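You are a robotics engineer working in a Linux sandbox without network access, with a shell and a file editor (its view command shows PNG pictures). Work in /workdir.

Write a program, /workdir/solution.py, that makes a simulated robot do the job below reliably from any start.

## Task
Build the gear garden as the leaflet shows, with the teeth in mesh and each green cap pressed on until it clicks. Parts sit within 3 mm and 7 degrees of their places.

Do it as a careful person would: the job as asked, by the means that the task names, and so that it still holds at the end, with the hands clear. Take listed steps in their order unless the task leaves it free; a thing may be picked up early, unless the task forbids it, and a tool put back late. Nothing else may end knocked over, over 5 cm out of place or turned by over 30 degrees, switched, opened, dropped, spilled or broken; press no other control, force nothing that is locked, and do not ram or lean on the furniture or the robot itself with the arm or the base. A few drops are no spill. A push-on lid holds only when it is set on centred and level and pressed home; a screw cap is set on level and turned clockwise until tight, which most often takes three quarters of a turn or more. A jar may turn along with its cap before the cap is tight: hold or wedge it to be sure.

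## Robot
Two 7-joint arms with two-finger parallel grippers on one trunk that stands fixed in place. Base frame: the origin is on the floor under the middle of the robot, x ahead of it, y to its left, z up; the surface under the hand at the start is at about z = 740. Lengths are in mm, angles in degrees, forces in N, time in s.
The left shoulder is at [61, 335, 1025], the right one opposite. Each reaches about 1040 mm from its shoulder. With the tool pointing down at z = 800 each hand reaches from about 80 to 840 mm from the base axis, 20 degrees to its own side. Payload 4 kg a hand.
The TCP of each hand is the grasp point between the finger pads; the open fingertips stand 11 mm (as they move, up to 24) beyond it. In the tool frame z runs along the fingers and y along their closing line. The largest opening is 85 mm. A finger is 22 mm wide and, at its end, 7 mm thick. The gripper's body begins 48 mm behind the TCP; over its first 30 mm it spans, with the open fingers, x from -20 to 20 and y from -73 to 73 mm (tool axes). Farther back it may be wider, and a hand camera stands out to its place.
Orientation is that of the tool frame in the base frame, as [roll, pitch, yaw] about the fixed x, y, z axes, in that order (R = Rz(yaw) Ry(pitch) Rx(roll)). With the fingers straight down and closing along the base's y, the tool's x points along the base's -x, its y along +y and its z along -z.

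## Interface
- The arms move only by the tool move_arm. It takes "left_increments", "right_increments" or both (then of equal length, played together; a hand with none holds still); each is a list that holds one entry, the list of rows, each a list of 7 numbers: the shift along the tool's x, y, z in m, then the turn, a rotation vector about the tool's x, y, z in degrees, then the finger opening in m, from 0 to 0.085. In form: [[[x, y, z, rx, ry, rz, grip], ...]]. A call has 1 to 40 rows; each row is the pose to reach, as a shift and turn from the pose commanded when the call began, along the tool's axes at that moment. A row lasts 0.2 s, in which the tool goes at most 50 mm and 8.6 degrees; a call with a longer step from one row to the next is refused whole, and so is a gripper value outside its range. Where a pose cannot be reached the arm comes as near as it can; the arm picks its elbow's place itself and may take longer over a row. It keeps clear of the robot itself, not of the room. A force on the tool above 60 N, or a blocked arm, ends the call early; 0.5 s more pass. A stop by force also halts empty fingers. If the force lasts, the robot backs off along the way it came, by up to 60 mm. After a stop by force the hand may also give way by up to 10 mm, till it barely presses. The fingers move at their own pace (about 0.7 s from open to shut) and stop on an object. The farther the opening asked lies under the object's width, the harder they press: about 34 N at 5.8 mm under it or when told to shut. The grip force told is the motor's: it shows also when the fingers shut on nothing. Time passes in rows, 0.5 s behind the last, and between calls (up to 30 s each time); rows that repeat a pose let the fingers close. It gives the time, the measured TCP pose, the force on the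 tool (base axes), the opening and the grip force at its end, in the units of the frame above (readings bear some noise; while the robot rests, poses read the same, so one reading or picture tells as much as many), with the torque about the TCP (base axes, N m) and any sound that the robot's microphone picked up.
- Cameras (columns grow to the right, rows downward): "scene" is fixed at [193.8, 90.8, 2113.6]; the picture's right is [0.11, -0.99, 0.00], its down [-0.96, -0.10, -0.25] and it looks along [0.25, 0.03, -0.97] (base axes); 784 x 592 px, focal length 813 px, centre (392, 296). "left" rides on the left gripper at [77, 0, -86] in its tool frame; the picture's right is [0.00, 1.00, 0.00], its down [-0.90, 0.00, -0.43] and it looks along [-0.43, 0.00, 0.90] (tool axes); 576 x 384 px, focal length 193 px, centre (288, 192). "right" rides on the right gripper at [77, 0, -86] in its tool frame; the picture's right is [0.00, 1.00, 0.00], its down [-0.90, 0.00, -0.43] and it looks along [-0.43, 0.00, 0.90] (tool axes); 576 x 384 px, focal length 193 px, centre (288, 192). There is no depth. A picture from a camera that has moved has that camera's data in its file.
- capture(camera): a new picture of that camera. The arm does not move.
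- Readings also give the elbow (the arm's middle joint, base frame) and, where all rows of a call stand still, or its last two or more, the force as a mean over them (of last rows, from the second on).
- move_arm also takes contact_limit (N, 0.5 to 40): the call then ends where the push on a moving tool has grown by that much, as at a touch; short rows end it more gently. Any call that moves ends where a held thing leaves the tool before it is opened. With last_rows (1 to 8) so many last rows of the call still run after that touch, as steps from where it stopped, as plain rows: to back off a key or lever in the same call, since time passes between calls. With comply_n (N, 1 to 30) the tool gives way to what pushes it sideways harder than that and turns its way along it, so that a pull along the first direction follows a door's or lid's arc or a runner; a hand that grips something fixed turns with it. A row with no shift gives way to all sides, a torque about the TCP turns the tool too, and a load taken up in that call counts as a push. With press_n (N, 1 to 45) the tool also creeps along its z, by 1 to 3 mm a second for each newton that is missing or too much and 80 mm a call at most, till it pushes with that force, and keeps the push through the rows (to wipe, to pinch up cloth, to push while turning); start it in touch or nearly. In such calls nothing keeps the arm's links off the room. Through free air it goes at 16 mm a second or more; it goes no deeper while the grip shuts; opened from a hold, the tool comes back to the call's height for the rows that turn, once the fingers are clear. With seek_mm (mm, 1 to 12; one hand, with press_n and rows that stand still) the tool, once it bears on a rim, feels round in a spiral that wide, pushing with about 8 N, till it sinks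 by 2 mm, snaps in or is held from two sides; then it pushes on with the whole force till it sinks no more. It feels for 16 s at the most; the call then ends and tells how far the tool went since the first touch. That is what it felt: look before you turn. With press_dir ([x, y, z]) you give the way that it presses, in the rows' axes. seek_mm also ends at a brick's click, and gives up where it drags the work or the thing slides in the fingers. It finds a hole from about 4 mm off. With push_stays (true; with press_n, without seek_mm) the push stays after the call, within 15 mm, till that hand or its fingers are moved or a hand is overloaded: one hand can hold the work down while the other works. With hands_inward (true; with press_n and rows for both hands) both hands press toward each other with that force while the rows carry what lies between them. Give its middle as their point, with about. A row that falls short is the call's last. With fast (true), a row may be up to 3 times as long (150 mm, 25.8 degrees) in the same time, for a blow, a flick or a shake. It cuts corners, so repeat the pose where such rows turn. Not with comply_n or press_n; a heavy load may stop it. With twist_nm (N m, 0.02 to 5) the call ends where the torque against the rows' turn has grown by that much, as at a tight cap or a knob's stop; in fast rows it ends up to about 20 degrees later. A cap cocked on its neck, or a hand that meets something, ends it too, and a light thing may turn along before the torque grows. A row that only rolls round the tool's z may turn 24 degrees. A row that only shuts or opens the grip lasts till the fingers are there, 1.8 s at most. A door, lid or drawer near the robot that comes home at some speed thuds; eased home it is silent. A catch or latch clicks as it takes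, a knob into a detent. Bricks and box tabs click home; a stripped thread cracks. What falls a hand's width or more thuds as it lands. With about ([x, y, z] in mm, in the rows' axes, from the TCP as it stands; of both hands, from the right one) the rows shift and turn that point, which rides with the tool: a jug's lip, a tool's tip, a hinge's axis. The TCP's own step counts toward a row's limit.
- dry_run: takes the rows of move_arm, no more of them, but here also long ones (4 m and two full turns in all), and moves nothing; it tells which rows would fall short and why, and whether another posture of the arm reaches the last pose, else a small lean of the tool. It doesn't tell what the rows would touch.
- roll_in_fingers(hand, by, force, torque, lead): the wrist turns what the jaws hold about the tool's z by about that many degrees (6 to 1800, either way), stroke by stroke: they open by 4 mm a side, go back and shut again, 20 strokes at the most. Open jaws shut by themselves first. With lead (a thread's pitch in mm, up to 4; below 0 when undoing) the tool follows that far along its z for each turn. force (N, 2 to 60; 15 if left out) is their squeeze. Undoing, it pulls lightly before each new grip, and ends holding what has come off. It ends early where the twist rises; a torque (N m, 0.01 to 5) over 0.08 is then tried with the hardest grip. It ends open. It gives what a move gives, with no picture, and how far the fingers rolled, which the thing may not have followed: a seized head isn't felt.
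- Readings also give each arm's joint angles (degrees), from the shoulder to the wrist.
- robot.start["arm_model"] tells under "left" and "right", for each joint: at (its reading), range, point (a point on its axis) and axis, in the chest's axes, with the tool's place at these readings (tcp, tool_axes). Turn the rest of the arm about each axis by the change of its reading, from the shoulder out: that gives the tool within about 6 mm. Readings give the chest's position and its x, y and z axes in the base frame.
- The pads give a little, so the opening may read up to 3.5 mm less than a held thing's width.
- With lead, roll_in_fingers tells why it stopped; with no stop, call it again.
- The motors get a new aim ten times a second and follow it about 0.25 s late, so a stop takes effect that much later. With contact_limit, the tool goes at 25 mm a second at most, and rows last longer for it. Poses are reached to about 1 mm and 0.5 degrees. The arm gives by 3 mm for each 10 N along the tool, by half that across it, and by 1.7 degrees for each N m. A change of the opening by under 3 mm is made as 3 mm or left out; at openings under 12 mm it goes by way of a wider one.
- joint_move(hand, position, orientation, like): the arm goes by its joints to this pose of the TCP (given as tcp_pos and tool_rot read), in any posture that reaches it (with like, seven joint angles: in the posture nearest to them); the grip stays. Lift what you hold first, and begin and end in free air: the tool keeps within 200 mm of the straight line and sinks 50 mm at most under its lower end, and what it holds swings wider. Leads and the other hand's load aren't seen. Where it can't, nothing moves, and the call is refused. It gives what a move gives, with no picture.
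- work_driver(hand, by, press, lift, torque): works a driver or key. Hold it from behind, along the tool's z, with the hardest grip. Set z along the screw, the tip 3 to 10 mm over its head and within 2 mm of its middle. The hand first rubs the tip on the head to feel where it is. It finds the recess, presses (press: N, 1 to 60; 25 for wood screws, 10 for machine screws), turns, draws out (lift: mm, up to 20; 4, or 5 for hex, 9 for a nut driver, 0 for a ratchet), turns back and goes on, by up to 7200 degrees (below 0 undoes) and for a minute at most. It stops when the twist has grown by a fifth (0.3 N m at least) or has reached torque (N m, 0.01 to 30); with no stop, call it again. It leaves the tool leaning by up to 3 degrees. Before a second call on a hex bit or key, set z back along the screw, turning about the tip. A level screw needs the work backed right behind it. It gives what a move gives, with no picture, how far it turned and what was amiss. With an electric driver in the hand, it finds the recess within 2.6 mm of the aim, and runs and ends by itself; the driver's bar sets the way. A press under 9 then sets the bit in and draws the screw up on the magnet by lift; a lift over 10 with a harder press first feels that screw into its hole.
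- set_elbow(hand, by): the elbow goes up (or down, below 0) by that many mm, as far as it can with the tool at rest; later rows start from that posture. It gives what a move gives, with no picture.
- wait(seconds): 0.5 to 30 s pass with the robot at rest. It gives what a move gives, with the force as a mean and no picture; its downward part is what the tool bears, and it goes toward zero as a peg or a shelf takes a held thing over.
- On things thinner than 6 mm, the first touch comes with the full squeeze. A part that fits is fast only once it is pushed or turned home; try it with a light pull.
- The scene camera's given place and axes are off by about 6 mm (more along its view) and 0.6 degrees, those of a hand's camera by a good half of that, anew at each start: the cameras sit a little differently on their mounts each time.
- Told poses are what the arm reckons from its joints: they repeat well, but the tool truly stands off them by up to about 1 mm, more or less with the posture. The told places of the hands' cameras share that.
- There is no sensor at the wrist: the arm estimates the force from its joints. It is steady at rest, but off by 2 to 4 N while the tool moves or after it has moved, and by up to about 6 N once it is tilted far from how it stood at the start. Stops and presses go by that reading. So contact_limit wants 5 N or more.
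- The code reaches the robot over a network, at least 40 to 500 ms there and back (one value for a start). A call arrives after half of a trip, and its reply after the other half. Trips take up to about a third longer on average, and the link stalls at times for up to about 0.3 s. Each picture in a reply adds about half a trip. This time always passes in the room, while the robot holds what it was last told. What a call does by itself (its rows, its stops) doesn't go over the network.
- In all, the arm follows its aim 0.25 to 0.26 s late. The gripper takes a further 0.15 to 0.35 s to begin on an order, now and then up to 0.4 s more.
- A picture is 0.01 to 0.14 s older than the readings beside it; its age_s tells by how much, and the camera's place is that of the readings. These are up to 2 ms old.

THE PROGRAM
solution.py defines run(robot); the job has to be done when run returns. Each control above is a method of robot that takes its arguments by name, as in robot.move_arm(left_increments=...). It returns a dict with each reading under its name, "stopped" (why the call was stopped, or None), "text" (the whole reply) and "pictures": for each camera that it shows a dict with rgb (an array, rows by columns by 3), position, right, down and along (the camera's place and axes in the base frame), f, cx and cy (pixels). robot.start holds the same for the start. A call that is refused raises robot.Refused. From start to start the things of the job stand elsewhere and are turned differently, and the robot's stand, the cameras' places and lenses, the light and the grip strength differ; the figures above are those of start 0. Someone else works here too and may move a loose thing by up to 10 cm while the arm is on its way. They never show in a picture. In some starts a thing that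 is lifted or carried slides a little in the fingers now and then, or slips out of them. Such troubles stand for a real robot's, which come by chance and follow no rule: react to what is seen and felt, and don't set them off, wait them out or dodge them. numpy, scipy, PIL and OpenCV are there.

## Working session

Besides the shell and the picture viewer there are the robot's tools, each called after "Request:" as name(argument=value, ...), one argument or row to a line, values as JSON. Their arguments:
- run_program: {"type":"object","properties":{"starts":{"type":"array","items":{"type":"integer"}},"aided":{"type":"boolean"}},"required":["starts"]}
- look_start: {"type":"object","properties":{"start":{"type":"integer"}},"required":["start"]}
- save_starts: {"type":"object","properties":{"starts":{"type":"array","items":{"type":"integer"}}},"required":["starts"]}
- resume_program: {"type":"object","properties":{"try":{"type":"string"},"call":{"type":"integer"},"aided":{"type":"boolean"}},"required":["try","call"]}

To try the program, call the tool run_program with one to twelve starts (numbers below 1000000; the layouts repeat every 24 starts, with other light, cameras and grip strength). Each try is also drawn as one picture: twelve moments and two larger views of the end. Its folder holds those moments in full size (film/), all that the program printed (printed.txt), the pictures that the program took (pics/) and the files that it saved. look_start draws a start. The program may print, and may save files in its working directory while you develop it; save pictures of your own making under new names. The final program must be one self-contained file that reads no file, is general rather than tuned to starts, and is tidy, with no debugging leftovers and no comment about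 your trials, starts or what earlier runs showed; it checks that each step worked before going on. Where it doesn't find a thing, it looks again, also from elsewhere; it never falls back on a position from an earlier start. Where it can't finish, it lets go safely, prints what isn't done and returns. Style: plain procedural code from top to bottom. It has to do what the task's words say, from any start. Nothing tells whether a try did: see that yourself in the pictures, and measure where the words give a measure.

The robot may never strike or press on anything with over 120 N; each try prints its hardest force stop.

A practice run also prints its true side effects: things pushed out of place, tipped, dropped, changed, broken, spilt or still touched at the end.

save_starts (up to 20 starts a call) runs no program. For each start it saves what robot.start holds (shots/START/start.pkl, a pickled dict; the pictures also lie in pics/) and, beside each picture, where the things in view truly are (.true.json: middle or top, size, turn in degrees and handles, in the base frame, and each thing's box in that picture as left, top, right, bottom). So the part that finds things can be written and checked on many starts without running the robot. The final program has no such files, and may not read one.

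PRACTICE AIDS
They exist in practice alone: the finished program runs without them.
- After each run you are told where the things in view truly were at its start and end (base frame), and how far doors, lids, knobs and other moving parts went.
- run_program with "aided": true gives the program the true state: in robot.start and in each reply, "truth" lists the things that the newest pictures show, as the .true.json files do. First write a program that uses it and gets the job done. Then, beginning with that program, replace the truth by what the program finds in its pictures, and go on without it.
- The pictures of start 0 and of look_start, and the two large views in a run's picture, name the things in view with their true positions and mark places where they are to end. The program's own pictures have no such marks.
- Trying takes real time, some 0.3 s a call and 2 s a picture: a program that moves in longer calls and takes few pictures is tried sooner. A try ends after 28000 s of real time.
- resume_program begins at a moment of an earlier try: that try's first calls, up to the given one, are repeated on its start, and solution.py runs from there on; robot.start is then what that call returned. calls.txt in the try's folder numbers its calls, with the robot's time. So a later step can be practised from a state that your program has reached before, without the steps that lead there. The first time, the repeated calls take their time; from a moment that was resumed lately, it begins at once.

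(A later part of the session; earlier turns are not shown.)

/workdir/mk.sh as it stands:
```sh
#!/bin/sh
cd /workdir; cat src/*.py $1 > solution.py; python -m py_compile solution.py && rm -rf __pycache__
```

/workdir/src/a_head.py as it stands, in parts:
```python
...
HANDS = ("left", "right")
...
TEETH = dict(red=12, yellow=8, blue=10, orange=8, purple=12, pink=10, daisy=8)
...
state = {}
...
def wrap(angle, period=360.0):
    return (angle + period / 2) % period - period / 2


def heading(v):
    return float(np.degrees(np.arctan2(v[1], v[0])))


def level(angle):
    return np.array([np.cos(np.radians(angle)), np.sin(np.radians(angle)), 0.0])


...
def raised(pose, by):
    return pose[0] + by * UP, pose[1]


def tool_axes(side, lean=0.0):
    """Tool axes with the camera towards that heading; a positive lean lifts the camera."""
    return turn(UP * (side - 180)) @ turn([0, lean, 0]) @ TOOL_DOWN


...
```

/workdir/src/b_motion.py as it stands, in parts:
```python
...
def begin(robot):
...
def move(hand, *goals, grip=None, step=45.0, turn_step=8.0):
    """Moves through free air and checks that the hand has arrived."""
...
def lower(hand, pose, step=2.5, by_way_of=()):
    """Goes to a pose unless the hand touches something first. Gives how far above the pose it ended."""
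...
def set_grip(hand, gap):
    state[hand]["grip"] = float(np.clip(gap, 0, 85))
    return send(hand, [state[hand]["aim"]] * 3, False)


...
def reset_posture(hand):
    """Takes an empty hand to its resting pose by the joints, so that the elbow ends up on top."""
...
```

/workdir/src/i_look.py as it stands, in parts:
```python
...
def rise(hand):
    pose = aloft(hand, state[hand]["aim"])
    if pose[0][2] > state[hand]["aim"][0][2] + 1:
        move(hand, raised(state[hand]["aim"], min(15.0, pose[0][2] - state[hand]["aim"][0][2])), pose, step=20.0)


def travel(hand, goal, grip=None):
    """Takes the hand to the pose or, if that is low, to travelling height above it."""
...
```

```bash
cd /workdir && cat dev/trace.py dev/common.py dev/t19.py dev/t30.py dev/t32.py dev/e10.py; ls runs; nproc
```

```text
# ======== development trace
import pickle, time, traceback, os
np.set_printoptions(precision=1, suppress=True, linewidth=250)
_L = []; _T = {}; _views = []; _t0 = [0]
def log(*a):
    if not _L: _L.append(open('log.txt', 'w'))
    print('%5.0f %4.0f' % (state['reply'].get('time', 0), time.time() - _t0[0]), *a, file=_L[0], flush=True)
def force_on(hand): return np.array(state['reply'][hand + '_force'])
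def _kind(t): return {'wooden axle': 'axle', 'axle cap': 'cap', 'daisy disc': 'daisy'}.get(t['name'], t['name'].split()[0])
def _err(kind, pose):
    c = centre_of(kind, pose); T = [t for t in _T.get('t', []) if _kind(t) == kind]
    txt = '%s %s t%.0f h%.0f' % (kind, c, tilt_of(pose), heading(pose[1][:, 0 if kind in TEETH else 2]))
    if T:
        t = min(T, key=lambda t: np.linalg.norm(np.array(t['centre']) - c)); e = c - t['centre'] + [0, 0, 9 * (kind == 'red')]
        _T['e'] = e * (np.linalg.norm(e) < 15)
        if np.linalg.norm(e) < 15:
            txt += ' err %s t%d' % (e, t['tilt']) + (' yaw %.1f' % wrap(heading(pose[1][:, 0]) - t['yaw'], 360 / TEETH[kind]) if kind in TEETH else '')
    return txt
def _tool(p): return '%s lean %.0f%s side %.0f' % (p[0], angle_between(p[1][:, 2], -UP), '^' if p[1][2, 0] > 0 else 'v', camera_side(p[1]))
def _wrap(name, after):
    f = globals()[name]
    def g(*a, **k):
        try: r = f(*a, **k)
        except Trouble as e:
            if not hasattr(e, 'seen'): e.seen = 1; log('TROUBLE in', name, e)
            raise
        after(r, *a, **k); return r
    globals()[name] = g
def take_view(hand):
    c = state['robot'].capture(camera=hand); _T['t'] = c.get('truth') or []
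    v = make_view(hand, c['pictures'][hand], measured(hand), gap_of(hand)); l = state[hand]['load']
    import sys
    _views.append(dict(hand=hand, pic=dict(rgb=cv2.imencode('.png', v['rgb'])[1], f=v['f'], cx=288., cy=192.), tool=v['tool'], gap=v['gap'], time=state['reply']['time'],
                       by=sys._getframe(1).f_code.co_name, truth=_T['t'], load=l and dict(kind=l['part']['kind'], grasp=l['grasp'], width=l['width']),
                       parts=[dict(p) for p in state['parts']]))
    return v
def _sent(r, hand, poses, free, **o):
    h = [l for l in r['text'].split('\n') if 'heard' in l or 'since' in l]
    if (r['stopped'] and 'as much as was asked' not in r['stopped']) or h:
        log('   send', hand, {k: v for k, v in o.items() if k != 'press_dir'}, measured(hand)[0], 'F', force_on(hand), 'gap', gap_of(hand), (r['stopped'] or '')[:110], h)
_wrap('send', _sent)
_wrap('lower', lambda r, hand, pose, *a: (abs(r) > 1 or np.abs(measured(hand)[0] - pose[0]).max() > 1 or state[hand]['load']) and log('   lower short %.1f' % r, 'xy', (measured(hand)[0] - pose[0])[:2], 'F', force_on(hand)))
_wrap('set_grip', lambda r, hand, gap: (r[hand + '_gripper_force'] > .4 or 20 < gap < 23) and log('   grip', round(gap, 1), '->', gap_of(hand), r[hand + '_gripper_force']))
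_wrap('can_follow', lambda r, hand, poses: r or log('   cannot follow', hand, _tool(poses[-1])))
_wrap('calibrate', lambda r, hand, *a: log('calibrate', hand, r and (r[0], heading(r[1][:, 0])), state[hand]['mount']))
_wrap('find_blocks', lambda r, *a: log('blocks', [(b[0].min(0).round().tolist(), b[0].max(0).round().tolist(), round(b[1])) for b in state['blocks'][:-2]]))
_seen = set()
def _found(r, views, *a):
    for p in state['parts']:
        if id(p) not in _seen: _seen.add(id(p)); _T.setdefault('keep', []).append(p); log('  found %.2f' % p['support'], _err(p['kind'], p['pose']))
    log('find_parts', len(views), 'views, to #%d' % len(_views), 'missing', {k: missing(k) for k in BUILDING_ORDER if missing(k)})
_wrap('find_parts', _found)
_wrap('refit', lambda r, part, views: (not r or part is _T.get('main') or part['hole'] is not None and part['support'] < .5) and log('   refit #%d' % len(_views), r, '%.2f' % part['support'], _err(part['kind'], part['pose'])))
_review = review
def review(part, views): _T['main'] = part; _review(part, views)
_wrap('checked_plan', lambda p, kind: p and log('PLAN', kind, p['hand'], 'cost %.1f' % p['cost'], 'pick', _tool(p['pick']['pose']), 'open', round(p['pick']['opening'], 1), '| place', _tool(p['place']['pose']), p['goal']['holes'] and p['goal']['holes'][p['place']['target']], p['manner'].replace('plain', '')))
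_check = check_load
def check_load(hand, view, least=0.0):
    _views[-1]['by'] = 'check_load'
    l = state[hand]['load']; k = l['part']['kind']; a = compose(view['tool'], invert(l['grasp'])); r = _check(hand, view, least); b = compose(view['tool'], invert(l['grasp'])); R = view['tool'][1]
    if r or not least or _err(k, a) and np.abs(_T.get('e', 0)).max() > 2.2: log('   in hand #%d' % len(_views), gap_of(hand), _err(k, b), '| moved', (centre_of(k, b) - centre_of(k, a)) @ R, turn_vector(b[1] @ a[1].T) @ R, 'AGAIN' * (least > 0))
    return r
_wrap('seat_offset', lambda r, hand, kind, hole, view: log('   seat', hole, 'offset', r))
_wrap('forget', lambda r, part: log('   forget', _err(part['kind'], part['pose']), part['hole']))
_wrap('inspect_board', lambda r: log('inspected'))
for _n in ('pick_up', 'put_down', 'bring', 'travel', 'recover', 'press_cap', 'move'): _wrap(_n, lambda *a, **k: None)
_run = run
def run(robot):
    _t0[0] = time.time()
    try: _run(robot)
    except Exception: print(traceback.format_exc()[-1500:]); log(traceback.format_exc())
    log('end')
    pickle.dump(dict(views=_views, start={k: v for k, v in robot.start.items() if k != 'pictures'}, blocks=state['blocks'],
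                     arms={h: dict(mount=state[h]['mount'], board=state[h].get('board')) for h in HANDS}), open('trace.pkl', 'wb'))
import sys,pickle,types,glob,json,time,os
_src=''.join(open(f).read() for f in sorted(glob.glob('/workdir/src/*.py')))
open('/workdir/dev/full.py','w').write(_src)
from full import *
np.set_printoptions(precision=2,suppress=True,linewidth=220)
def datasets():
    out={}
    for f in sorted(glob.glob('/workdir/runs/*/data.pkl')): out[int(f.split('start')[1].split('/')[0])]=f
    return out
def open_data(f):
    d=pickle.load(open(f,'rb')); begin(types.SimpleNamespace(start=d['start']))
    for k in ('over','cal','survey'): d[k]=[make_view(v['hand'],v['pic'],v['tool'],v['gap']) for v in d[k]]
    return d
def truth_of(s):
    T={}
    for c in ('scene','left','right'):
        for t in json.load(open(f'/workdir/shots/{s%24}/pics/000_{c}.true.json'))['things']: T[(t['name'],tuple(t['centre']))]=t
    return list(T.values())
def save(ims,cols,f='/workdir/dev/m.png'):
    ims=[np.clip(i,0,255).astype(np.uint8) for i in ims]
    H=max(i.shape[0] for i in ims);W=max(i.shape[1] for i in ims)
    ims=[cv2.copyMakeBorder(i if i.ndim==3 else np.dstack([i]*3),0,H-i.shape[0],0,W-i.shape[1],0) for i in ims]
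    while len(ims)%cols: ims.append(ims[0]*0)
    cv2.imwrite(f,np.vstack([np.hstack(ims[i:i+cols]) for i in range(0,len(ims),cols)])[...,::-1])

def prepared(s):
    f=datasets()[s]; d=open_data(f); c=f.replace('data.pkl','cal.pkl')
    if os.path.exists(c):
        for h,(m,b) in pickle.load(open(c,'rb')).items(): state[h].update(mount=m,board=b)
    else:
        b=find_board(d['over'][0],771.)
        for h in HANDS: calibrate(h,[v for v in d['cal']+d['survey'] if v['hand']==h],b)
        pickle.dump({h:(state[h]['mount'],state[h]['board']) for h in HANDS},open(c,'wb'))
    for k in ('over','cal','survey'):
        for v in d[k]: place_camera(v,state[v['hand']]['mount'])
    state['board']=state['left']['board']; state['table']=state['board'][0][2]-31
    return d


def kind_of(t): return {'wooden axle':'axle','axle cap':'cap','daisy disc':'daisy'}.get(t['name'],t['name'].split()[0])
def truth_pose(t):
    k=kind_of(t); R=turn(UP*t['yaw'])
    c=np.array(t['centre'],float)
    if k=='red': c[2]-=9
    return pose_about(k,c,R)
def crop(v,p,half=22,k=6,pose=None,kind=None,heights=None):
    d=unit(p-v['at']); u=unit(np.cross(d,UP+[.01,0,0])); w=np.cross(d,u); a=(np.arange(int(2*half*k))+.5)/k-half
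    px=project(v,p+a[None,:,None]*u+a[:,None,None]*w).astype(np.float32)
    im=cv2.remap(v['rgb'],px[...,0],px[...,1],cv2.INTER_CUBIC)
    if pose is not None:
        e=edge_offsets(v,kind,pose,1.25,heights)
        if e is not None:
            for q,c in zip(e[0],e[3]):
                r=q-v['at']; q=v['at']+r*np.dot(p-v['at'],d)/np.dot(r,d)-p
                cv2.circle(im,(int((q@u+half)*k),int((q@w+half)*k)),1,(0,255,255) if c>.4 else (255,0,255),-1)
    return im

def open_trace(run):
    f=glob.glob('/workdir/runs/%s*/trace.pkl'%run)[0]; d=pickle.load(open(f,'rb')); begin(types.SimpleNamespace(start=d['start']))
    for h in HANDS: state[h].update(d['arms'][h])
    state['board']=state['left']['board']; state['table']=state['board'][0][2]-31; state['blocks']=d['blocks']
    V=[None]
    for r in d['views']:
        v=make_view(r['hand'],dict(r['pic'],rgb=cv2.imdecode(r['pic']['rgb'],1)),r['tool'],r['gap']); v.update({k:r[k] for k in ('by','truth','load','parts','time')}); V.append(v)
    return V
from common import *
import sys
def world(s,d=[]):
    if not d: d.append(pickle.load(open(datasets()[10],'rb'))['start'])
    begin(types.SimpleNamespace(start=d[0])); T=truth_of(s)
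    dy=[t for t in T if kind_of(t)=='daisy'][0]['centre'][1]+95
    B=(np.array([595,165+dy,771.]),np.eye(3)); state.update(board=B,table=740.)
    for h in HANDS: state[h]['board']=B
    def r(x0,x1,y0,y1,z): return (np.array([[x0,y0+dy],[x1,y0+dy],[x1,y1+dy],[x0,y1+dy]],float),z)
    state['blocks']=[r(515,675,25,305,771),r(469,891,-195,525,749),r(505,589,-163,-33,770),r(831,1099,-49,377,1000),r(100,1099,-650,-315,800),r(100,1099,645,800,800)]
    for t in T:
        k=kind_of(t); c=np.array(t['centre'],float); R=turn(UP*t['yaw'])
        if k=='red': c[2]-=9
        if t['tilt']>5:
            if k in PROFILE: R=turn(UP*(t['yaw']+HEAD))@turn([0,t['tilt'],0])
            else: R=turn([0,-t['tilt'],0] if c[0]<500 else [-t['tilt'],0,0])@R
        state['parts'].append(dict(kind=k,pose=pose_about(k,c,R),hole=None))
HEAD=float(sys.argv[1]) if len(sys.argv)>1 else 0
def show(p):
    R=p['pick']['pose'][1]; Q=p['place']['pose'][1]
    f=lambda R:'%d%s'%(angle_between(R[:,2],-UP),'^' if R[2,0]>.05 else 'v' if R[2,0]<-.05 else '')
    return '%s%.1f:%s>%s%s%s'%(p['hand'][0],p['cost'],f(R),f(Q),'' if p['goal']['holes'] else '(spot)','N'*(p['manner']=='nudging'))
def play(verbose):
    out=[]
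    for kind in BUILDING_ORDER:
        loose=sorted([p for p in state['parts'] if p['kind']==kind and p['hole'] is None],key=lambda p:-tilt_of(p['pose']))
        if not loose: continue
        part=loose[0]; txt=kind[:3]+('[t%d]'%tilt_of(part['pose']) if tilt_of(part['pose'])>5 else '')
        for stage in range(4):
            p=plan_for(part,'plain') or plan_for(part,'nudging')
            if not p: txt+=' NONE'; state['parts']=[q for q in state['parts'] if q is not part]; break
            txt+=' '+show(p); state['busy']=p['hand']
            part['pose']=compose(p['place']['pose'],invert(p['grasp']))
            if tilt_of(part['pose'])<30 and kind=='cap': part['pose']=(part['pose'][0]-[0,0,2.7*(not p['goal']['holes'])],np.eye(3))
            if p['goal']['holes']:
                part['hole']=p['goal']['holes'][p['place']['target']]; txt+='@%d'%part['hole']; break
        if 't' in txt[3:5] or 'spot' in txt or 'NONE' in txt or p['cost']>7 or verbose: out.append(txt)
    return ' | '.join(out)
if __name__=='__main__':
  for s in (map(int,sys.argv[2:]) if len(sys.argv)>2 else range(24)):
    world(s); t0=time.time(); r=play(0)
    print(s,'%.0fs'%(time.time()-t0),r,flush=True)
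from t19 import *
V=open_trace('020_start9'); state['parts']=V[177]['parts']
for p in state['parts']:
    if p['hole'] is None: print(p['kind'],middle_of(p),'t%.0f h%.0f'%(tilt_of(p['pose']),heading(p['pose'][1][:,2])))
print([(b[0].min(0).round().tolist(), b[0].max(0).round().tolist(), round(b[1])) for b in state['blocks']], state['table'])
ground = height_map(with_parts=False)
state["tall"] = widened(ground * (ground > state["table"] + TRAVEL_HEIGHT), 20)
part=[p for p in state['parts'] if p['hole'] is None][0]
for dz in (0,1.5):
    part['pose']=raised(part['pose'],dz)
    room=room_without([part]); picks={}
    pose=squared_up('cap',part['pose'])
    for h in HANDS:
        ok=[]
        for n,(cost,pitch,grasp,width) in enumerate(grasps('cap')):
            if abs(pitch-180)<=56 :
                b=best_pose(h,'cap',[pose],grasp_spins('cap'),grasp,width,room)
                if b: ok.append((pitch,round(cost,1),round(b['cost'],1)))
        print(dz,h,len(ok),sorted(ok)[:12])
    print(free_spots(part))
    t=time.time(); p=plan_for(part,'plain'); print(p and show(p),time.time()-t)
spots=free_spots(part)
standing = spot_goal('cap', spots, SELF_RIGHTING_TILT, range(0, 360, 20))
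picks={}
for spot in spots[:2]:
    for yaw in range(0,360,30):
        lying=spot_goal('cap',[spot],90,[yaw])
        first=best_plan('cap',part['pose'],lying,room,picks)
        then=best_plan('cap',compose(state['board'],lying['poses'][0]),standing,room,{})
        f=lambda p:p and show(dict(p,manner=''))
        print(spot,yaw,f(first),f(then))
from common import *
import sys
for run in sys.argv[1:]:
    V=open_trace(run); n=max(i for i in range(1,len(V)) if not V[i]['parts'])
    T={}
    for v in V[1:n+1]:
        for t in v['truth']: T[tuple(np.round(t['centre'],-1))]=t
    state['blocks']=state['blocks'][:6]
    # survey views are those at the survey height
    views=[v for v in V[2:n+1] if v["at"][2]>925 and v["at"][2]<1000 and v["gap"]>80 and (v["time"]>V[9]["time"])]
    t0=time.time(); find_parts(views)
    out=[]
    for p in state['parts']:
        d=min([np.linalg.norm(np.array(t['centre'])-[0,0,9*(p['kind']=='red')]-middle_of(p)) for t in T.values() if kind_of(t)==p['kind']]+[99])
        if d>2.5 or p['support']<.5: out.append('%s %.2f %s t%d d%.1f'%(p['kind'],p['support'],middle_of(p).round(),tilt_of(p['pose']),d))
    print(run,len(views),'%.0fs'%(time.time()-t0),Counter(p['kind'] for p in state['parts'] if p['kind'] in PROFILE),[k for k in TEETH if missing(k)],out,flush=True)

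STRATS=[(34,22.0),(25.3,22.0),(34,23.0),(26.2,23.0)]
def run(robot):
    begin(robot); state['table']=740.
    for h in HANDS: reset_posture(h)
    h='left'; T=[t for t in robot.start['truth'] if 'gear' in t['name'] and 'blue' not in t['name'] and t['tilt']<2]
    k=int(abs(robot.start['left_tcp_pos'][0])*10)
    for i,t in enumerate(T):
        c=np.array(t['centre'],float); c[2]-=9*('red' in t['name'])
        out=heading(c-state[h]['shoulder']); side=min((t['yaw'],t['yaw']+180),key=lambda a:abs(wrap(a-out))) if 'red' in t['name'] else out
        lean=10 if c[0]>720 and 'red' not in t['name'] else 0
        R=tool_axes(side,lean); pose=(c+[0,0,2.5+lean*.2]-24.2*R[:,2],R)
        try:
            travel(h,raised(pose,100),grip=34.)
            now=[u for u in robot.capture(camera=h)['truth'] if u['name']==t['name']]
            if now and np.linalg.norm(np.array(now[0]['centre'])-t['centre'])>3: continue
            if lower(h,pose,5.)>1.5: rise(h); continue
        except Trouble as e: print(e); continue
        op,ask=STRATS[(i+k)%len(STRATS)]; o=[]; state['heard']=''
        for n in range(22):
            state[h]['grip']=op; send(h,[state[h]['aim']],False)
            r=set_grip(h,ask); o.append('%.1f/%.1f%s'%(r[h+'_finger_gap'],r[h+'_gripper_force'],'STOP' if r['stopped'] else ''))
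            if state['heard'] or r['stopped']: break
        print(t['name'][:3],op,ask,len(o),state['heard'],' '.join(o[:4]),'...',' '.join(o[4:][-3:]),'| mean F %.1f min %.1f'%(np.mean([float(x.split('/')[1][:3]) for x in o]),min(float(x.split('/')[1][:3]) for x in o)))
        set_grip(h,34); rise(h)
002_start1
004_start0
005_start0
006_start0
007_start10
007_start9
008_start14
008_start19
008_start2
008_start23
008_start4
008_start9
009_start6
010_start6
011_start11
011_start6
012_start11
012_start6
013_start6
014_start6
015_start6
016_start0
016_start6
017_start6
018_start0
018_start6
019_start0
020_start0
020_start10
020_start19
020_start3
020_start4
020_start9
021_start4
022_start4
023_start24
023_start27
023_start28
023_start33
023_start34
023_start43
024_start20
025_start1
025_start10
025_start2
025_start22
025_start4
025_start8
2
```

```bash
cd /workdir && for d in runs/025_start*; do echo $d; cat $d/printed.txt; done; echo; cat runs/024_start20/printed.txt | head -30
```

```text
runs/025_start1
red 25.3 22.0 22  23.0/2.2 23.0/2.8 23.7/2.1 23.7/1.8 ... 23.7/1.9 23.7/1.8 23.7/2.0 | mean F 2.0 min 1.3
yel 34 23.0 22  23.0/0.1 23.0/0.1 23.0/0.0 23.0/0.0 ... 23.0/0.1 23.0/0.1 23.0/0.0 | mean F 0.1 min 0.0
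ora 26.2 23.0 22  23.7/0.4 23.7/0.1 23.7/0.0 23.7/0.0 ... 23.7/0.0 23.7/0.1 23.7/0.1 | mean F 0.1 min 0.0
pur 34 22.0 22  23.0/3.0 23.0/1.8 23.0/1.9 23.0/1.9 ... 23.0/2.1 23.0/2.0 23.0/2.4 | mean F 2.1 min 1.6
pin 25.3 22.0 22  22.1/0.1 22.1/0.0 22.1/0.0 22.1/0.1 ... 22.1/0.1 22.1/0.1 22.1/0.1 | mean F 0.1 min 0.0
runs/025_start10
red 26.2 23.0 22  24.0/0.9 23.7/2.0 24.0/0.3 23.7/1.6 ... 23.7/1.7 23.7/2.3 24.0/0.7 | mean F 1.4 min 0.3
yel 34 22.0 11  22.8/1.8 22.8/2.1 22.8/2.3 22.8/2.4 ... 22.8/2.5 22.8/2.5 31.5/0.0STOP | mean F 2.1 min 0.0
ora 25.3 22.0 22  27.9/0.0 22.8/2.0 22.8/2.7 22.8/1.9 ... 22.8/2.3 22.8/2.4 22.8/2.0 | mean F 2.1 min 0.0
pur 34 23.0 22  23.1/1.2 23.1/0.1 23.1/0.0 23.1/0.0 ... 23.1/0.0 23.1/0.0 23.1/0.1 | mean F 0.1 min 0.0
pin 26.2 23.0 22  23.7/0.8 23.1/1.2 23.7/1.5 23.1/1.6 ... 23.1/1.3 23.7/1.0 23.1/1.2 | mean F 1.1 min 0.6
runs/025_start2
red 34 22.0 22  23.2/3.2 23.2/2.6 23.2/2.6 23.2/2.5 ... 23.2/2.4 23.2/2.2 23.2/2.8 | mean F 2.5 min 2.0
yel 25.3 22.0 22  23.2/2.4 23.2/2.7 23.2/2.3 23.2/2.9 ... 23.2/3.1 23.2/2.2 23.2/2.7 | mean F 2.5 min 2.0
ora 34 23.0 22  23.5/0.8 23.5/0.9 23.2/1.0 23.5/1.5 ... 23.5/0.9 23.2/1.3 23.5/1.3 | mean F 1.1 min 0.4
pur 26.2 23.0 22  23.2/1.6 23.5/1.8 23.2/1.6 23.5/0.7 ... 24.0/0.6 23.5/1.6 24.0/0.5 | mean F 1.2 min 0.5
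pin 34 22.0 7  22.8/2.3 22.8/2.3 22.8/1.9 22.8/2.3 ... 22.8/1.9 22.8/2.3 22.5/0.0STOP | mean F 1.9 min 0.0
runs/025_start22
red 34 22.0 22  23.2/3.4 23.2/3.7 23.2/4.2 23.2/4.2 ... 23.2/4.0 23.2/4.1 23.2/4.7 | mean F 4.3 min 3.4
yel 25.3 22.0 2 heard: crack 22.8/2.9 19.6/31.2 ...  | mean F 16.9 min 2.9
ora 34 23.0 22  23.7/0.4 23.2/1.8 23.2/1.4 23.7/1.3 ... 23.7/1.0 23.7/0.4 23.2/1.4 | mean F 1.0 min 0.0
pur 26.2 23.0 22  23.2/1.5 23.7/0.6 23.7/0.7 23.2/1.3 ... 23.7/0.8 23.2/1.7 23.2/0.6 | mean F 1.1 min 0.0
pin 34 22.0 22  22.8/1.0 22.4/2.4 22.8/1.3 22.8/1.9 ... 22.8/2.1 22.4/2.8 22.8/1.7 | mean F 1.9 min 1.0
runs/025_start4
red 25.3 22.0 22  23.1/3.5 23.1/2.8 23.1/2.8 23.1/2.5 ... 23.1/3.2 23.1/2.6 23.1/3.6 | mean F 3.0 min 2.5
yel 34 23.0 22  23.7/0.9 23.7/0.0 23.7/0.1 23.7/0.0 ... 23.7/0.1 23.7/0.1 23.7/0.0 | mean F 0.1 min 0.0
ora 26.2 23.0 22  24.0/0.7 23.7/1.6 23.7/0.9 23.7/1.5 ... 23.1/2.0 23.7/0.7 23.1/1.8 | mean F 1.4 min 0.3
pur 34 22.0 2  22.8/4.1 23.7/1.7STOP ...  | mean F 2.9 min 1.7
pin 25.3 22.0 22  23.1/3.4 23.1/3.3 23.1/3.3 23.1/3.6 ... 23.1/3.8 23.1/3.4 23.1/3.2 | mean F 3.2 min 2.5
runs/025_start8
red 25.3 22.0 22  23.1/3.7 23.1/4.1 23.1/4.3 23.1/4.4 ... 23.1/4.6 23.1/4.1 23.1/3.9 | mean F 4.2 min 3.7
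yel 34 23.0 22  23.1/1.9 23.5/0.9 23.5/0.6 23.1/1.7 ... 23.1/1.9 23.5/0.8 23.5/1.2 | mean F 1.2 min 0.5
ora 26.2 23.0 22  23.5/0.0 23.5/0.1 23.5/0.1 23.5/0.1 ... 23.5/0.1 23.5/0.1 23.5/0.0 | mean F 0.1 min 0.0
pur 34 22.0 22  23.1/5.3 23.1/4.7 23.1/3.8 23.1/3.5 ... 23.1/4.4 23.1/4.3 23.1/4.1 | mean F 4.2 min 3.5
pin 25.3 22.0 5  22.8/2.0 21.1/35.5 21.8/35.3 21.1/32.3 ... 31.6/0.3STOP | mean F 20.9 min 0.3

yellow 45.3 -0.1 2.5>52.5 1NSTOP | 2.5>43.3 0N | 2.5>43.3 0N | 1.5>44.4 0N | 3.5>42.5 0Nheard: crackSTOP
red 66.3 0.3 2.5>64.4 4N | 2.5>65.9 0NSTOP | 2.5>64.4 4N | 1.5>65.5 1N | 3.5>65.9 0NSTOP | 4.5>64.8 2NSTOP | 6.0>62.9 8N | 9.0>60.7 18N | 66.3>56.2 30N
orange 45.3 -0.7 2.5>43.7 5N | 2.5>43.3 4N | 2.5>43.3 5N | 1.5>44.4 1N | 3.5>44.4 1NSTOP | 4.5>42.2 4N | 6.0>38.1 27N | 9.0>38.9 10N | 45.3>33.3 30N
purple 66.3 -0.3 2.5>64.4 0NSTOP | 2.5>64.4 2N | 2.5>63.3 3N | 1.5>65.5 1N | 3.5>63.3 4N | 4.5>62.5 5N | 6.0>62.2 6N | 9.0>59.9 10N | 66.3>48.1 30Nheard: crack
pink 56.0 0.0 2.5>53.3 0N | 2.5>53.3 0N | 2.5>53.3 0N | 1.5>54.4 0N | 3.5>52.5 0N | 4.5>51.1 0N | 6.0>50.3 0N | 9.0>47.4 0N | 56.0>0.0 26N
blue 56.0 0.1 2.5>55.9 21N | 2.5>55.9 17N | 2.5>55.9 17N | 1.5>55.9 34N | 3.5>55.9 18N | 4.5>55.9 20N | 6.0>55.9 31N | 9.0>55.9 29N | 56.0>55.9 36N
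```

```bash
cd /workdir && for d in runs/023_start*; do echo $d; grep -A4 -E "PLAN (red|yellow|orange|purple|pink)" $d/log.txt | grep -E "PLAN|grip|send" | cut -c1-150; done | head -120
```

```text
runs/023_start24
  497  634 PLAN yellow left cost 2.0 pick [638.1 364.3 786.9] lean 0v side 10 open 34.0 | place [623.9 235.5 812.7] lean 0v side 10 1 
  507  643    send left {} [638.2 364.4 786.8] F [0.5 0.4 1.6] gap 24.3 stopped in row 3 (left hand): the held thing left the tool; the commanded pose
  507  643    grip 22.5 -> 24.3 1.1
  511  646    grip 22.5 -> 22.8 0.1
  514  649    grip 22.1 -> 22.5 0.5
  543  689 PLAN red left cost 1.7 pick [631.1 475.3 786.6] lean 0v side 70 open 34.0 | place [585.  268.5 812.7] lean 0v side -5 0 
  553  697    grip 22.5 -> 23.7 3.3
  577  730 PLAN orange left cost 2.7 pick [368.  158.8 778. ] lean 5v side -21 open 34.0 | place [638.2 155.1 813.6] lean 5v side -70 3 
  588  738    grip 22.5 -> 23.1 2.2
  617  774 PLAN purple left cost 3.5 pick [760.6 401.7 788.2] lean 10v side 123 open 34.0 | place [615.9 115.2 814.3] lean 10v side 90 4 
  627  782    grip 22.5 -> 23.7 1.2
  631  785    grip 22.5 -> 23.7 2.8
  662  819 PLAN pink left cost 5.7 pick [765.4 228.4 789.2] lean 20v side -153 open 34.0 | place [586.8  53.9 815. ] lean 20v side -110 5 
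  672  825    grip 22.5 -> 24.0 3.5
  674  827    send left {} [765.9 228.3 868. ] F [-1.2 -0.7 -0.5] gap 22.5 stopped in row 6 (left hand): the held thing left the tool; the commanded p
  724  861 PLAN pink left cost 7.6 pick [766.1 229.2 788.7] lean 20v side -156 open 34.0 | place [586.   54.2 815. ] lean 20v side -116 5 
  734  867    grip 22.5 -> 23.7 3.4
runs/023_start27
  682  827 PLAN yellow left cost 3.9 pick [749.4 136.4 787.6] lean 10v side -148 open 34.0 | place [623.  231.8 814.8] lean 10v side -116 1 
  693  834    grip 22.5 -> 23.1 2.4
  720  856 PLAN red left cost 2.1 pick [474.6 481.8 786.6] lean 0v side -93 open 34.0 | place [585.8 268.5 813.2] lean 0^ side -61 0 
  731  861    grip 22.5 -> 23.4 2.1
  757  884 PLAN orange left cost 4.1 pick [447.5 266.6 783.8] lean 4^ side -3 open 34.0 | place [642.8 157.2 814.8] lean 10v side -0 3 
  769  890    grip 22.5 -> 23.1 0.3
  773  892    grip 22.5 -> 22.8 1.2
  776  895    grip 22.1 -> 23.1 1.1
  780  897    send left {} [447.  266.6 783.2] F [-0.4  0.4  0.7] gap 26.2 stopped in row 3 (left hand): the held thing left the tool; the commanded p
  833  937 PLAN orange left cost 1.6 pick [530.  185.8 808.3] lean 0v side -8 open 34.0 | place [638.6 157.3 813.2] lean 0v side -55 3 
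  843  943    grip 22.5 -> 22.4 0.2
  846  947    grip 22.5 -> 22.4 0.1
  850  950    grip 22.1 -> 22.4 0.1
  854  954    grip 21.7 -> 22.0 1.4
  881  980 PLAN purple left cost 2.1 pick [729.4 516.5 788. ] lean 5^ side 14 open 34.0 | place [615.1 111.3 814.1] lean 5^ side -6 4 
  892  985    grip 22.5 -> 23.4 3.3
  921 1010 PLAN pink left cost 1.7 pick [640.7 439.9 787.3] lean 0^ side 46 open 34.0 | place [591.   61.8 813.2] lean 0v side 69 5 
  932 1016    grip 22.5 -> 23.4 2.4
runs/023_start28
  480  609 PLAN yellow left cost 4.3 pick [750.6 107.3 788.7] lean 10v side -154 open 34.0 | place [626.2 239.4 814.2] lean 10v side 54 1 
  490  616    grip 22.5 -> 23.1 2.4
  519  653 PLAN red left cost 1.8 pick [630.5 475.7 786.9] lean 0v side 70 open 34.0 | place [584.8 268.9 812.7] lean 0v side -42 0 
  528  660    grip 22.5 -> 23.6 1.1
  532  663    grip 22.5 -> 23.6 2.7
  556  695 PLAN orange left cost 2.1 pick [560.7 359.1 786.5] lean 0^ side -25 open 34.0 | place [637.5 157.6 812.7] lean 0v side -30 3 
  566  703    grip 22.5 -> 23.1 2.2
  590  734 PLAN purple left cost 2.9 pick [766.3 495.3 788.6] lean 10^ side 8 open 34.0 | place [611.8 111.2 814.2] lean 10^ side 4 4 
  600  742    grip 22.5 -> 23.1 1.9
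  628  778 PLAN pink left cost 4.5 pick [751.5 335.1 787.7] lean 10v side -142 open 34.0 | place [586.4  59.6 814.2] lean 10v side -144 5 
  638  786    grip 22.5 -> 23.1 1.8
runs/023_start33
  950 1050 PLAN yellow left cost 3.7 pick [752.9 468.5 787.6] lean 10v side 141 open 34.0 | place [623.1 339.5 814.2] lean 10v side 100 1 
  960 1055    grip 22.5 -> 22.8 1.7
  983 1077 PLAN red left cost 1.8 pick [497.  604.8 786.8] lean 0v side 86 open 34.0 | place [584.8 368.2 812.7] lean 0^ side -29 0 
  993 1083    grip 22.5 -> 23.7 1.6
 1019 1107 PLAN orange left cost 4.3 pick [451.6 349.2 785.3] lean 1^ side 4 open 34.0 | place [643.8 257.5 814.7] lean 15v side 5 3 
 1029 1116    grip 22.5 -> 23.7 1.2
 1032 1118    grip 22.5 -> 23.1 1.2
 1035 1121    grip 22.1 -> 22.8 1.9
 1059 1146 PLAN purple left cost 2.1 pick [691.  607.1 786.6] lean 0v side 22 open 34.0 | place [616.1 210.8 812.7] lean 0v side 87 4 
 1068 1151    grip 22.5 -> 23.7 2.7
 1096 1179 PLAN pink left cost 6.2 pick [763.  311.2 789.2] lean 15v side -155 open 34.0 | place [588.  155.5 814.7] lean 15v side -108 5 
 1106 1186    grip 22.5 -> 23.1 1.8
runs/023_start34
  456  594 PLAN yellow left cost 3.9 pick [754.9 160.3 787.8] lean 10v side -148 open 34.0 | place [621.5 181.9 814.5] lean 10v side -125 1 
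  466  602    grip 22.5 -> 23.2 1.9
  469  606    send left {} [738.3 177.4 867.6] F [ 1.6 -0.2 -1.6] gap 23.2 stopped in row 1 (left hand): the held thing left the tool; the commanded p
  517  656 PLAN yellow left cost 8.4 pick [752.5 165.6 789.1] lean 15v side 143 open 34.0 | place [620.7 190.7 815. ] lean 15v side 121 1 
  528  664    grip 22.5 -> 23.2 1.0
  531  668    grip 22.5 -> 22.8 1.9
  558  705 PLAN red left cost 1.7 pick [631.  425.5 786.8] lean 0v side -70 open 34.0 | place [584.9 218.2 812.9] lean 0v side -49 0 
  568  713    grip 22.5 -> 23.6 2.0
  591  742 PLAN orange left cost 2.0 pick [410.9 127.1 777. ] lean 0v side -35 open 34.0 | place [637.8 107.  812.9] lean 0^ side -44 3 
  602  751    grip 22.5 -> 23.2 1.4
  626  785 PLAN purple left cost 3.1 pick [768.  381.2 788.3] lean 10^ side 20 open 34.0 | place [613.5  57.7 814.5] lean 10^ side 46 4 
  651  809 PLAN purple left cost 7.0 pick [771.1 280.2 789.1] lean 20v side -160 open 34.0 | place [610.7  54.8 815.3] lean 20v side -134 4 
  662  818    grip 22.5 -> 23.2 2.1
  688  844 PLAN pink left cost 2.0 pick [626.2 307.4 787.6] lean 0^ side -18 open 34.0 | place [590.2  11.4 812.9] lean 0^ side -12 5 
  698  850    grip 22.5 -> 22.8 2.2
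runs/023_start43
```

```bash
cd /workdir && cat > dev/e11.py <<'EOF'

def run(robot):
    begin(robot); state['table']=740.
    for h in HANDS: reset_posture(h)
    h='left'; T=[t for t in robot.start['truth'] if 'gear' in t['name'] and 'blue' not in t['name'] and t['tilt']<2]
    for i,t in enumerate(T):
        kind=t['name'].split()[0]; z=TEETH[kind]
        c=np.array(t['centre'],float); c[2]-=9*(kind=='red')
        out=heading(c-state[h]['shoulder'])
        inner={12:25.3,10:19.3,8:13.5}[z]
        others=[np.array(u['centre'][:2]) for u in robot.start['truth'] if u is not t and u['name']!=t['name']]
        dirs=[t['yaw']+180/z+360/z*k for k in range(z) if kind!='red' or 1<k<z-2]
        dirs=[a for a in dirs if min(np.linalg.norm((c+level(a)*(inner+11))[:2]-o) for o in others)>55] or dirs
        a=min(dirs,key=lambda a:abs(wrap(a-out-180)))
        side=a+180 if abs(wrap(a-out-180))<100 else a
        R=tool_axes(side,0); pose=(c+level(a)*(inner+11)+[0,0,-12+2.5]-24.2*R[:,2],R)
        try:
            travel(h,raised(pose,100),grip=26.5)
            now=[u for u in robot.capture(camera=h)['truth'] if u['name']==t['name']]
            if now and np.linalg.norm(np.array(now[0]['centre'])-t['centre'])>3: print(kind,'moved'); continue
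            s=lower(h,pose,3.)
            if s>1.5: print(kind,'short',s); rise(h); continue
        except Trouble as e: print(kind,e); continue
        o=[]; state['heard']=''
        for ask in (19.5,19.5,18,18,16,16,0,0,0):
            r=set_grip(h,ask); o.append('%g>%.1f/%.0f%s'%(ask,r[h+'_finger_gap'],r[h+'_gripper_force'],'STOP' if r['stopped'] else ''))
            if state['heard']: break
            if len(o)==5:
                try:
                    move(h,raised(pose,40)); u=[u for u in robot.capture(camera=h)['truth'] if u['name']==t['name']]
                    o.append('[lift %s t%s]'%(np.round(np.array(u[0]['centre'])-t['centre'],1),u[0]['tilt']) if u else '[?]')
                    lower(h,pose,3.)
                except Trouble as e: o.append('[%s]'%str(e)[:70]); break
            set_grip(h,26.5)
        print(kind,' '.join(o),state['heard'])
        set_grip(h,26.5); rise(h)
EOF
./mk.sh dev/e11.py
```

```text
(no output)
```

Request:
run_program(
  starts=[2,22],
  aided=true,
)

```text
start 2: the program ran to its end; ended at 245 s after 136 calls; force stops 0; side effects: none; picture: runs/026_start2/film.png
truly, at the start (base frame, mm): wooden axle middle [492.0, -103.0, 774.0], turned 178.0 degrees; red gear middle [645.0, 493.0, 770.0], turned 83.0 degrees; wooden axle middle [445.0, -80.0, 765.0], turned -164.0 degrees; yellow gear middle [750.0, 267.0, 761.0], turned 54.0 degrees; wooden axle middle [453.0, -121.0, 765.0], turned 1.0 degrees; blue gear middle [549.0, 442.0, 757.0], turned 153.0 degrees; wooden axle middle [697.0, -121.0, 774.0], turned -27.0 degrees; orange gear middle [395.0, 235.0, 752.0], turned -24.0 degrees; wooden axle middle [510.0, -182.0, 763.0], turned -31.0 degrees; purple gear middle [756.0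, 446.0, 761.0], turned 94.0 degrees; wooden axle middle [487.0, -17.0, 774.0], turned 179.0 degrees; pink gear middle [631.0, 380.0, 761.0], turned -5.0 degrees; daisy disc middle [763.0, -95.0, 765.0], turned -90.0 degrees; axle cap middle [753.0, -147.0, 757.0], turned -124.0 degrees; axle cap middle [748.0, 97.0, 757.0], turned -11.0 degrees; axle cap middle [702.0, -80.0, 757.0], turned -46.0 degrees
truly, at the end (base frame, mm): wooden axle middle [492.0, -103.0, 774.0], turned 178.0 degrees; red gear middle [646.0, 493.0, 770.0], turned 84.0 degrees; wooden axle middle [445.0, -80.0, 765.0], turned -164.0 degrees; yellow gear middle [750.0, 268.0, 761.0], turned 55.0 degrees; wooden axle middle [453.0, -121.0, 765.0], turned 1.0 degrees; blue gear middle [549.0, 442.0, 757.0], turned 153.0 degrees; wooden axle middle [697.0, -121.0, 774.0], turned -27.0 degrees; orange gear middle [330.0, 259.0, 752.0], turned -26.0 degrees; wooden axle middle [510.0, -182.0, 763.0], turned -31.0 degrees; purple gear middle [756.0, 446.0, 761.0], turned 94.0 degrees; wooden axle middle [487.0, -17.0, 774.0], turned 179.0 degrees; pink gear middle [631.0, 380.0, 761.0], turned -4.0 degrees; daisy disc middle [763.0, -95.0, 765.0], turned -90.0 degrees; axle cap middle [753.0, -147.0, 757.0], turned -124.0 degrees; axle cap middle [748.0, 97.0, 757.0], turned -11.0 degrees; axle cap middle [702.0, -80.0, 757.0], turned -46.0 degrees
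red 19.5>21.2/3 19.5>21.2/5 18>21.2/7 18>21.2/8 16>21.2/15 [lift [ 1.  1. 41.] t0] 16>21.2/15 0>21.2/26 0>21.2/26 0>21.2/26 
yellow 19.5>20.5/1 19.5>20.0/2 18>19.5/4 18>19.5/5 16>19.2/8 [lift [ 0.  0. 40.] t0] 16>19.2/10 0>19.2/26 0>19.2/26 0>19.2/26 
orange 19.5>19.2/0 19.5>19.2/0 18>18.5/0 18>18.5/0 16>16.5/0 [lift [-65.  24.   0.] t0] 16>16.5/0 0>0.0/19 0>0.0/20 0>0.0/21 
purple 19.5>21.2/6 19.5>21.2/3 18>21.2/8 18>21.2/7 16>21.2/15 [lift [ 0.  0. 40.] t0] 16>21.2/15 0>21.2/26 0>21.2/25 0>21.2/26 
pink 19.5>20.8/3 19.5>20.8/2 18>20.8/7 18>20.8/8 16>20.8/15 [lift [-1.  0. 40.] t0] 16>20.8/13 0>20.8/26 0>20.8/26 0>20.8/25

start 22: the program ran to its end; ended at 250 s after 137 calls; force stops 0; side effects: none; picture: runs/026_start22/film.png
truly, at the start (base frame, mm): wooden axle middle [459.0, -22.0, 765.0], turned -99.0 degrees; red gear middle [704.0, 524.0, 770.0], turned -123.0 degrees; wooden axle middle [419.0, -95.0, 748.0], turned -95.0 degrees; yellow gear middle [763.0, 328.0, 761.0], turned 68.0 degrees; wooden axle middle [716.0, -194.0, 774.0], turned -35.0 degrees; blue gear middle [738.0, 228.0, 757.0], turned -67.0 degrees; wooden axle middle [770.0, -200.0, 765.0], turned 52.0 degrees; orange gear middle [484.0, 378.0, 761.0], turned 164.0 degrees; wooden axle middle [703.0, 1.0, 774.0], turned 6.0 degrees; purple gear middle [714.0, 414.0, 761.0], turned -90.0 degrees; wooden axle middle [601.0, -140.0, 774.0], turned 139.0 degrees; pink gear middle [428.0, 465.0, 752.0], turned -146.0 degrees; daisy disc middle [763.0, -95.0, 765.0], turned -90.0 degrees; axle cap middle [753.0, 162.0, 757.0], turned -37.0 degrees; axle cap middle [768.0, 99.0, 757.0], turned 143.0 degrees; axle cap middle [572.0, -191.0, 757.0], turned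 -171.0 degrees
truly, at the end (base frame, mm): wooden axle middle [459.0, -22.0, 765.0], turned -99.0 degrees; red gear middle [704.0, 524.0, 770.0], turned -122.0 degrees; wooden axle middle [419.0, -95.0, 748.0], turned -95.0 degrees; yellow gear middle [763.0, 328.0, 761.0], turned 66.0 degrees; wooden axle middle [716.0, -194.0, 774.0], turned -35.0 degrees; blue gear middle [738.0, 228.0, 757.0], turned -67.0 degrees; wooden axle middle [770.0, -200.0, 765.0], turned 52.0 degrees; orange gear middle [484.0, 378.0, 761.0], turned 163.0 degrees; wooden axle middle [703.0, 1.0, 774.0], turned 6.0 degrees; purple gear middle [714.0, 414.0, 761.0], turned -89.0 degrees; wooden axle middle [601.0, -140.0, 774.0], turned 139.0 degrees; pink gear middle [429.0, 464.0, 752.0], turned -148.0 degrees; daisy disc middle [763.0, -95.0, 765.0], turned -90.0 degrees; axle cap middle [753.0, 162.0, 757.0], turned -37.0 degrees; axle cap middle [768.0, 99.0, 757.0], turned 143.0 degrees; axle cap middle [572.0, -191.0, 757.0], turned -171.0 degrees
red 19.5>21.1/6 19.5>21.1/5 18>21.1/13 18>21.1/13 16>21.1/25 [lift [ 0.  0. 40.] t0] 16>21.1/26 0>21.1/45 0>21.1/45 0>21.1/45 
yellow 19.5>20.0/2 19.5>20.4/1 18>19.6/6 18>19.6/6 16>19.2/16 [lift [ 1.  0. 41.] t0] 16>19.2/14 0>19.6/45 0>19.6/45 0>19.2/45 
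orange 19.5>20.0/3 19.5>20.4/2 18>19.6/5 18>19.2/7 16>19.2/16 [lift [ 0.  0. 40.] t0] 16>19.2/16 0>19.6/45 0>19.2/45 0>19.2/45 
purple 19.5>21.1/6 19.5>21.1/5 18>21.1/13 18>21.1/12 16>21.1/26 [lift [ 0.  1. 40.] t0] 16>21.1/26 0>21.1/45 0>21.1/44 0>21.1/45 
pink 19.5>20.9/4 19.5>20.9/4 18>20.9/12 18>20.9/13 16>20.9/22 [lift [ 0. -1. 40.] t0] 16>20.9/22 0>20.9/44 0>20.9/45 0>20.9/45
```

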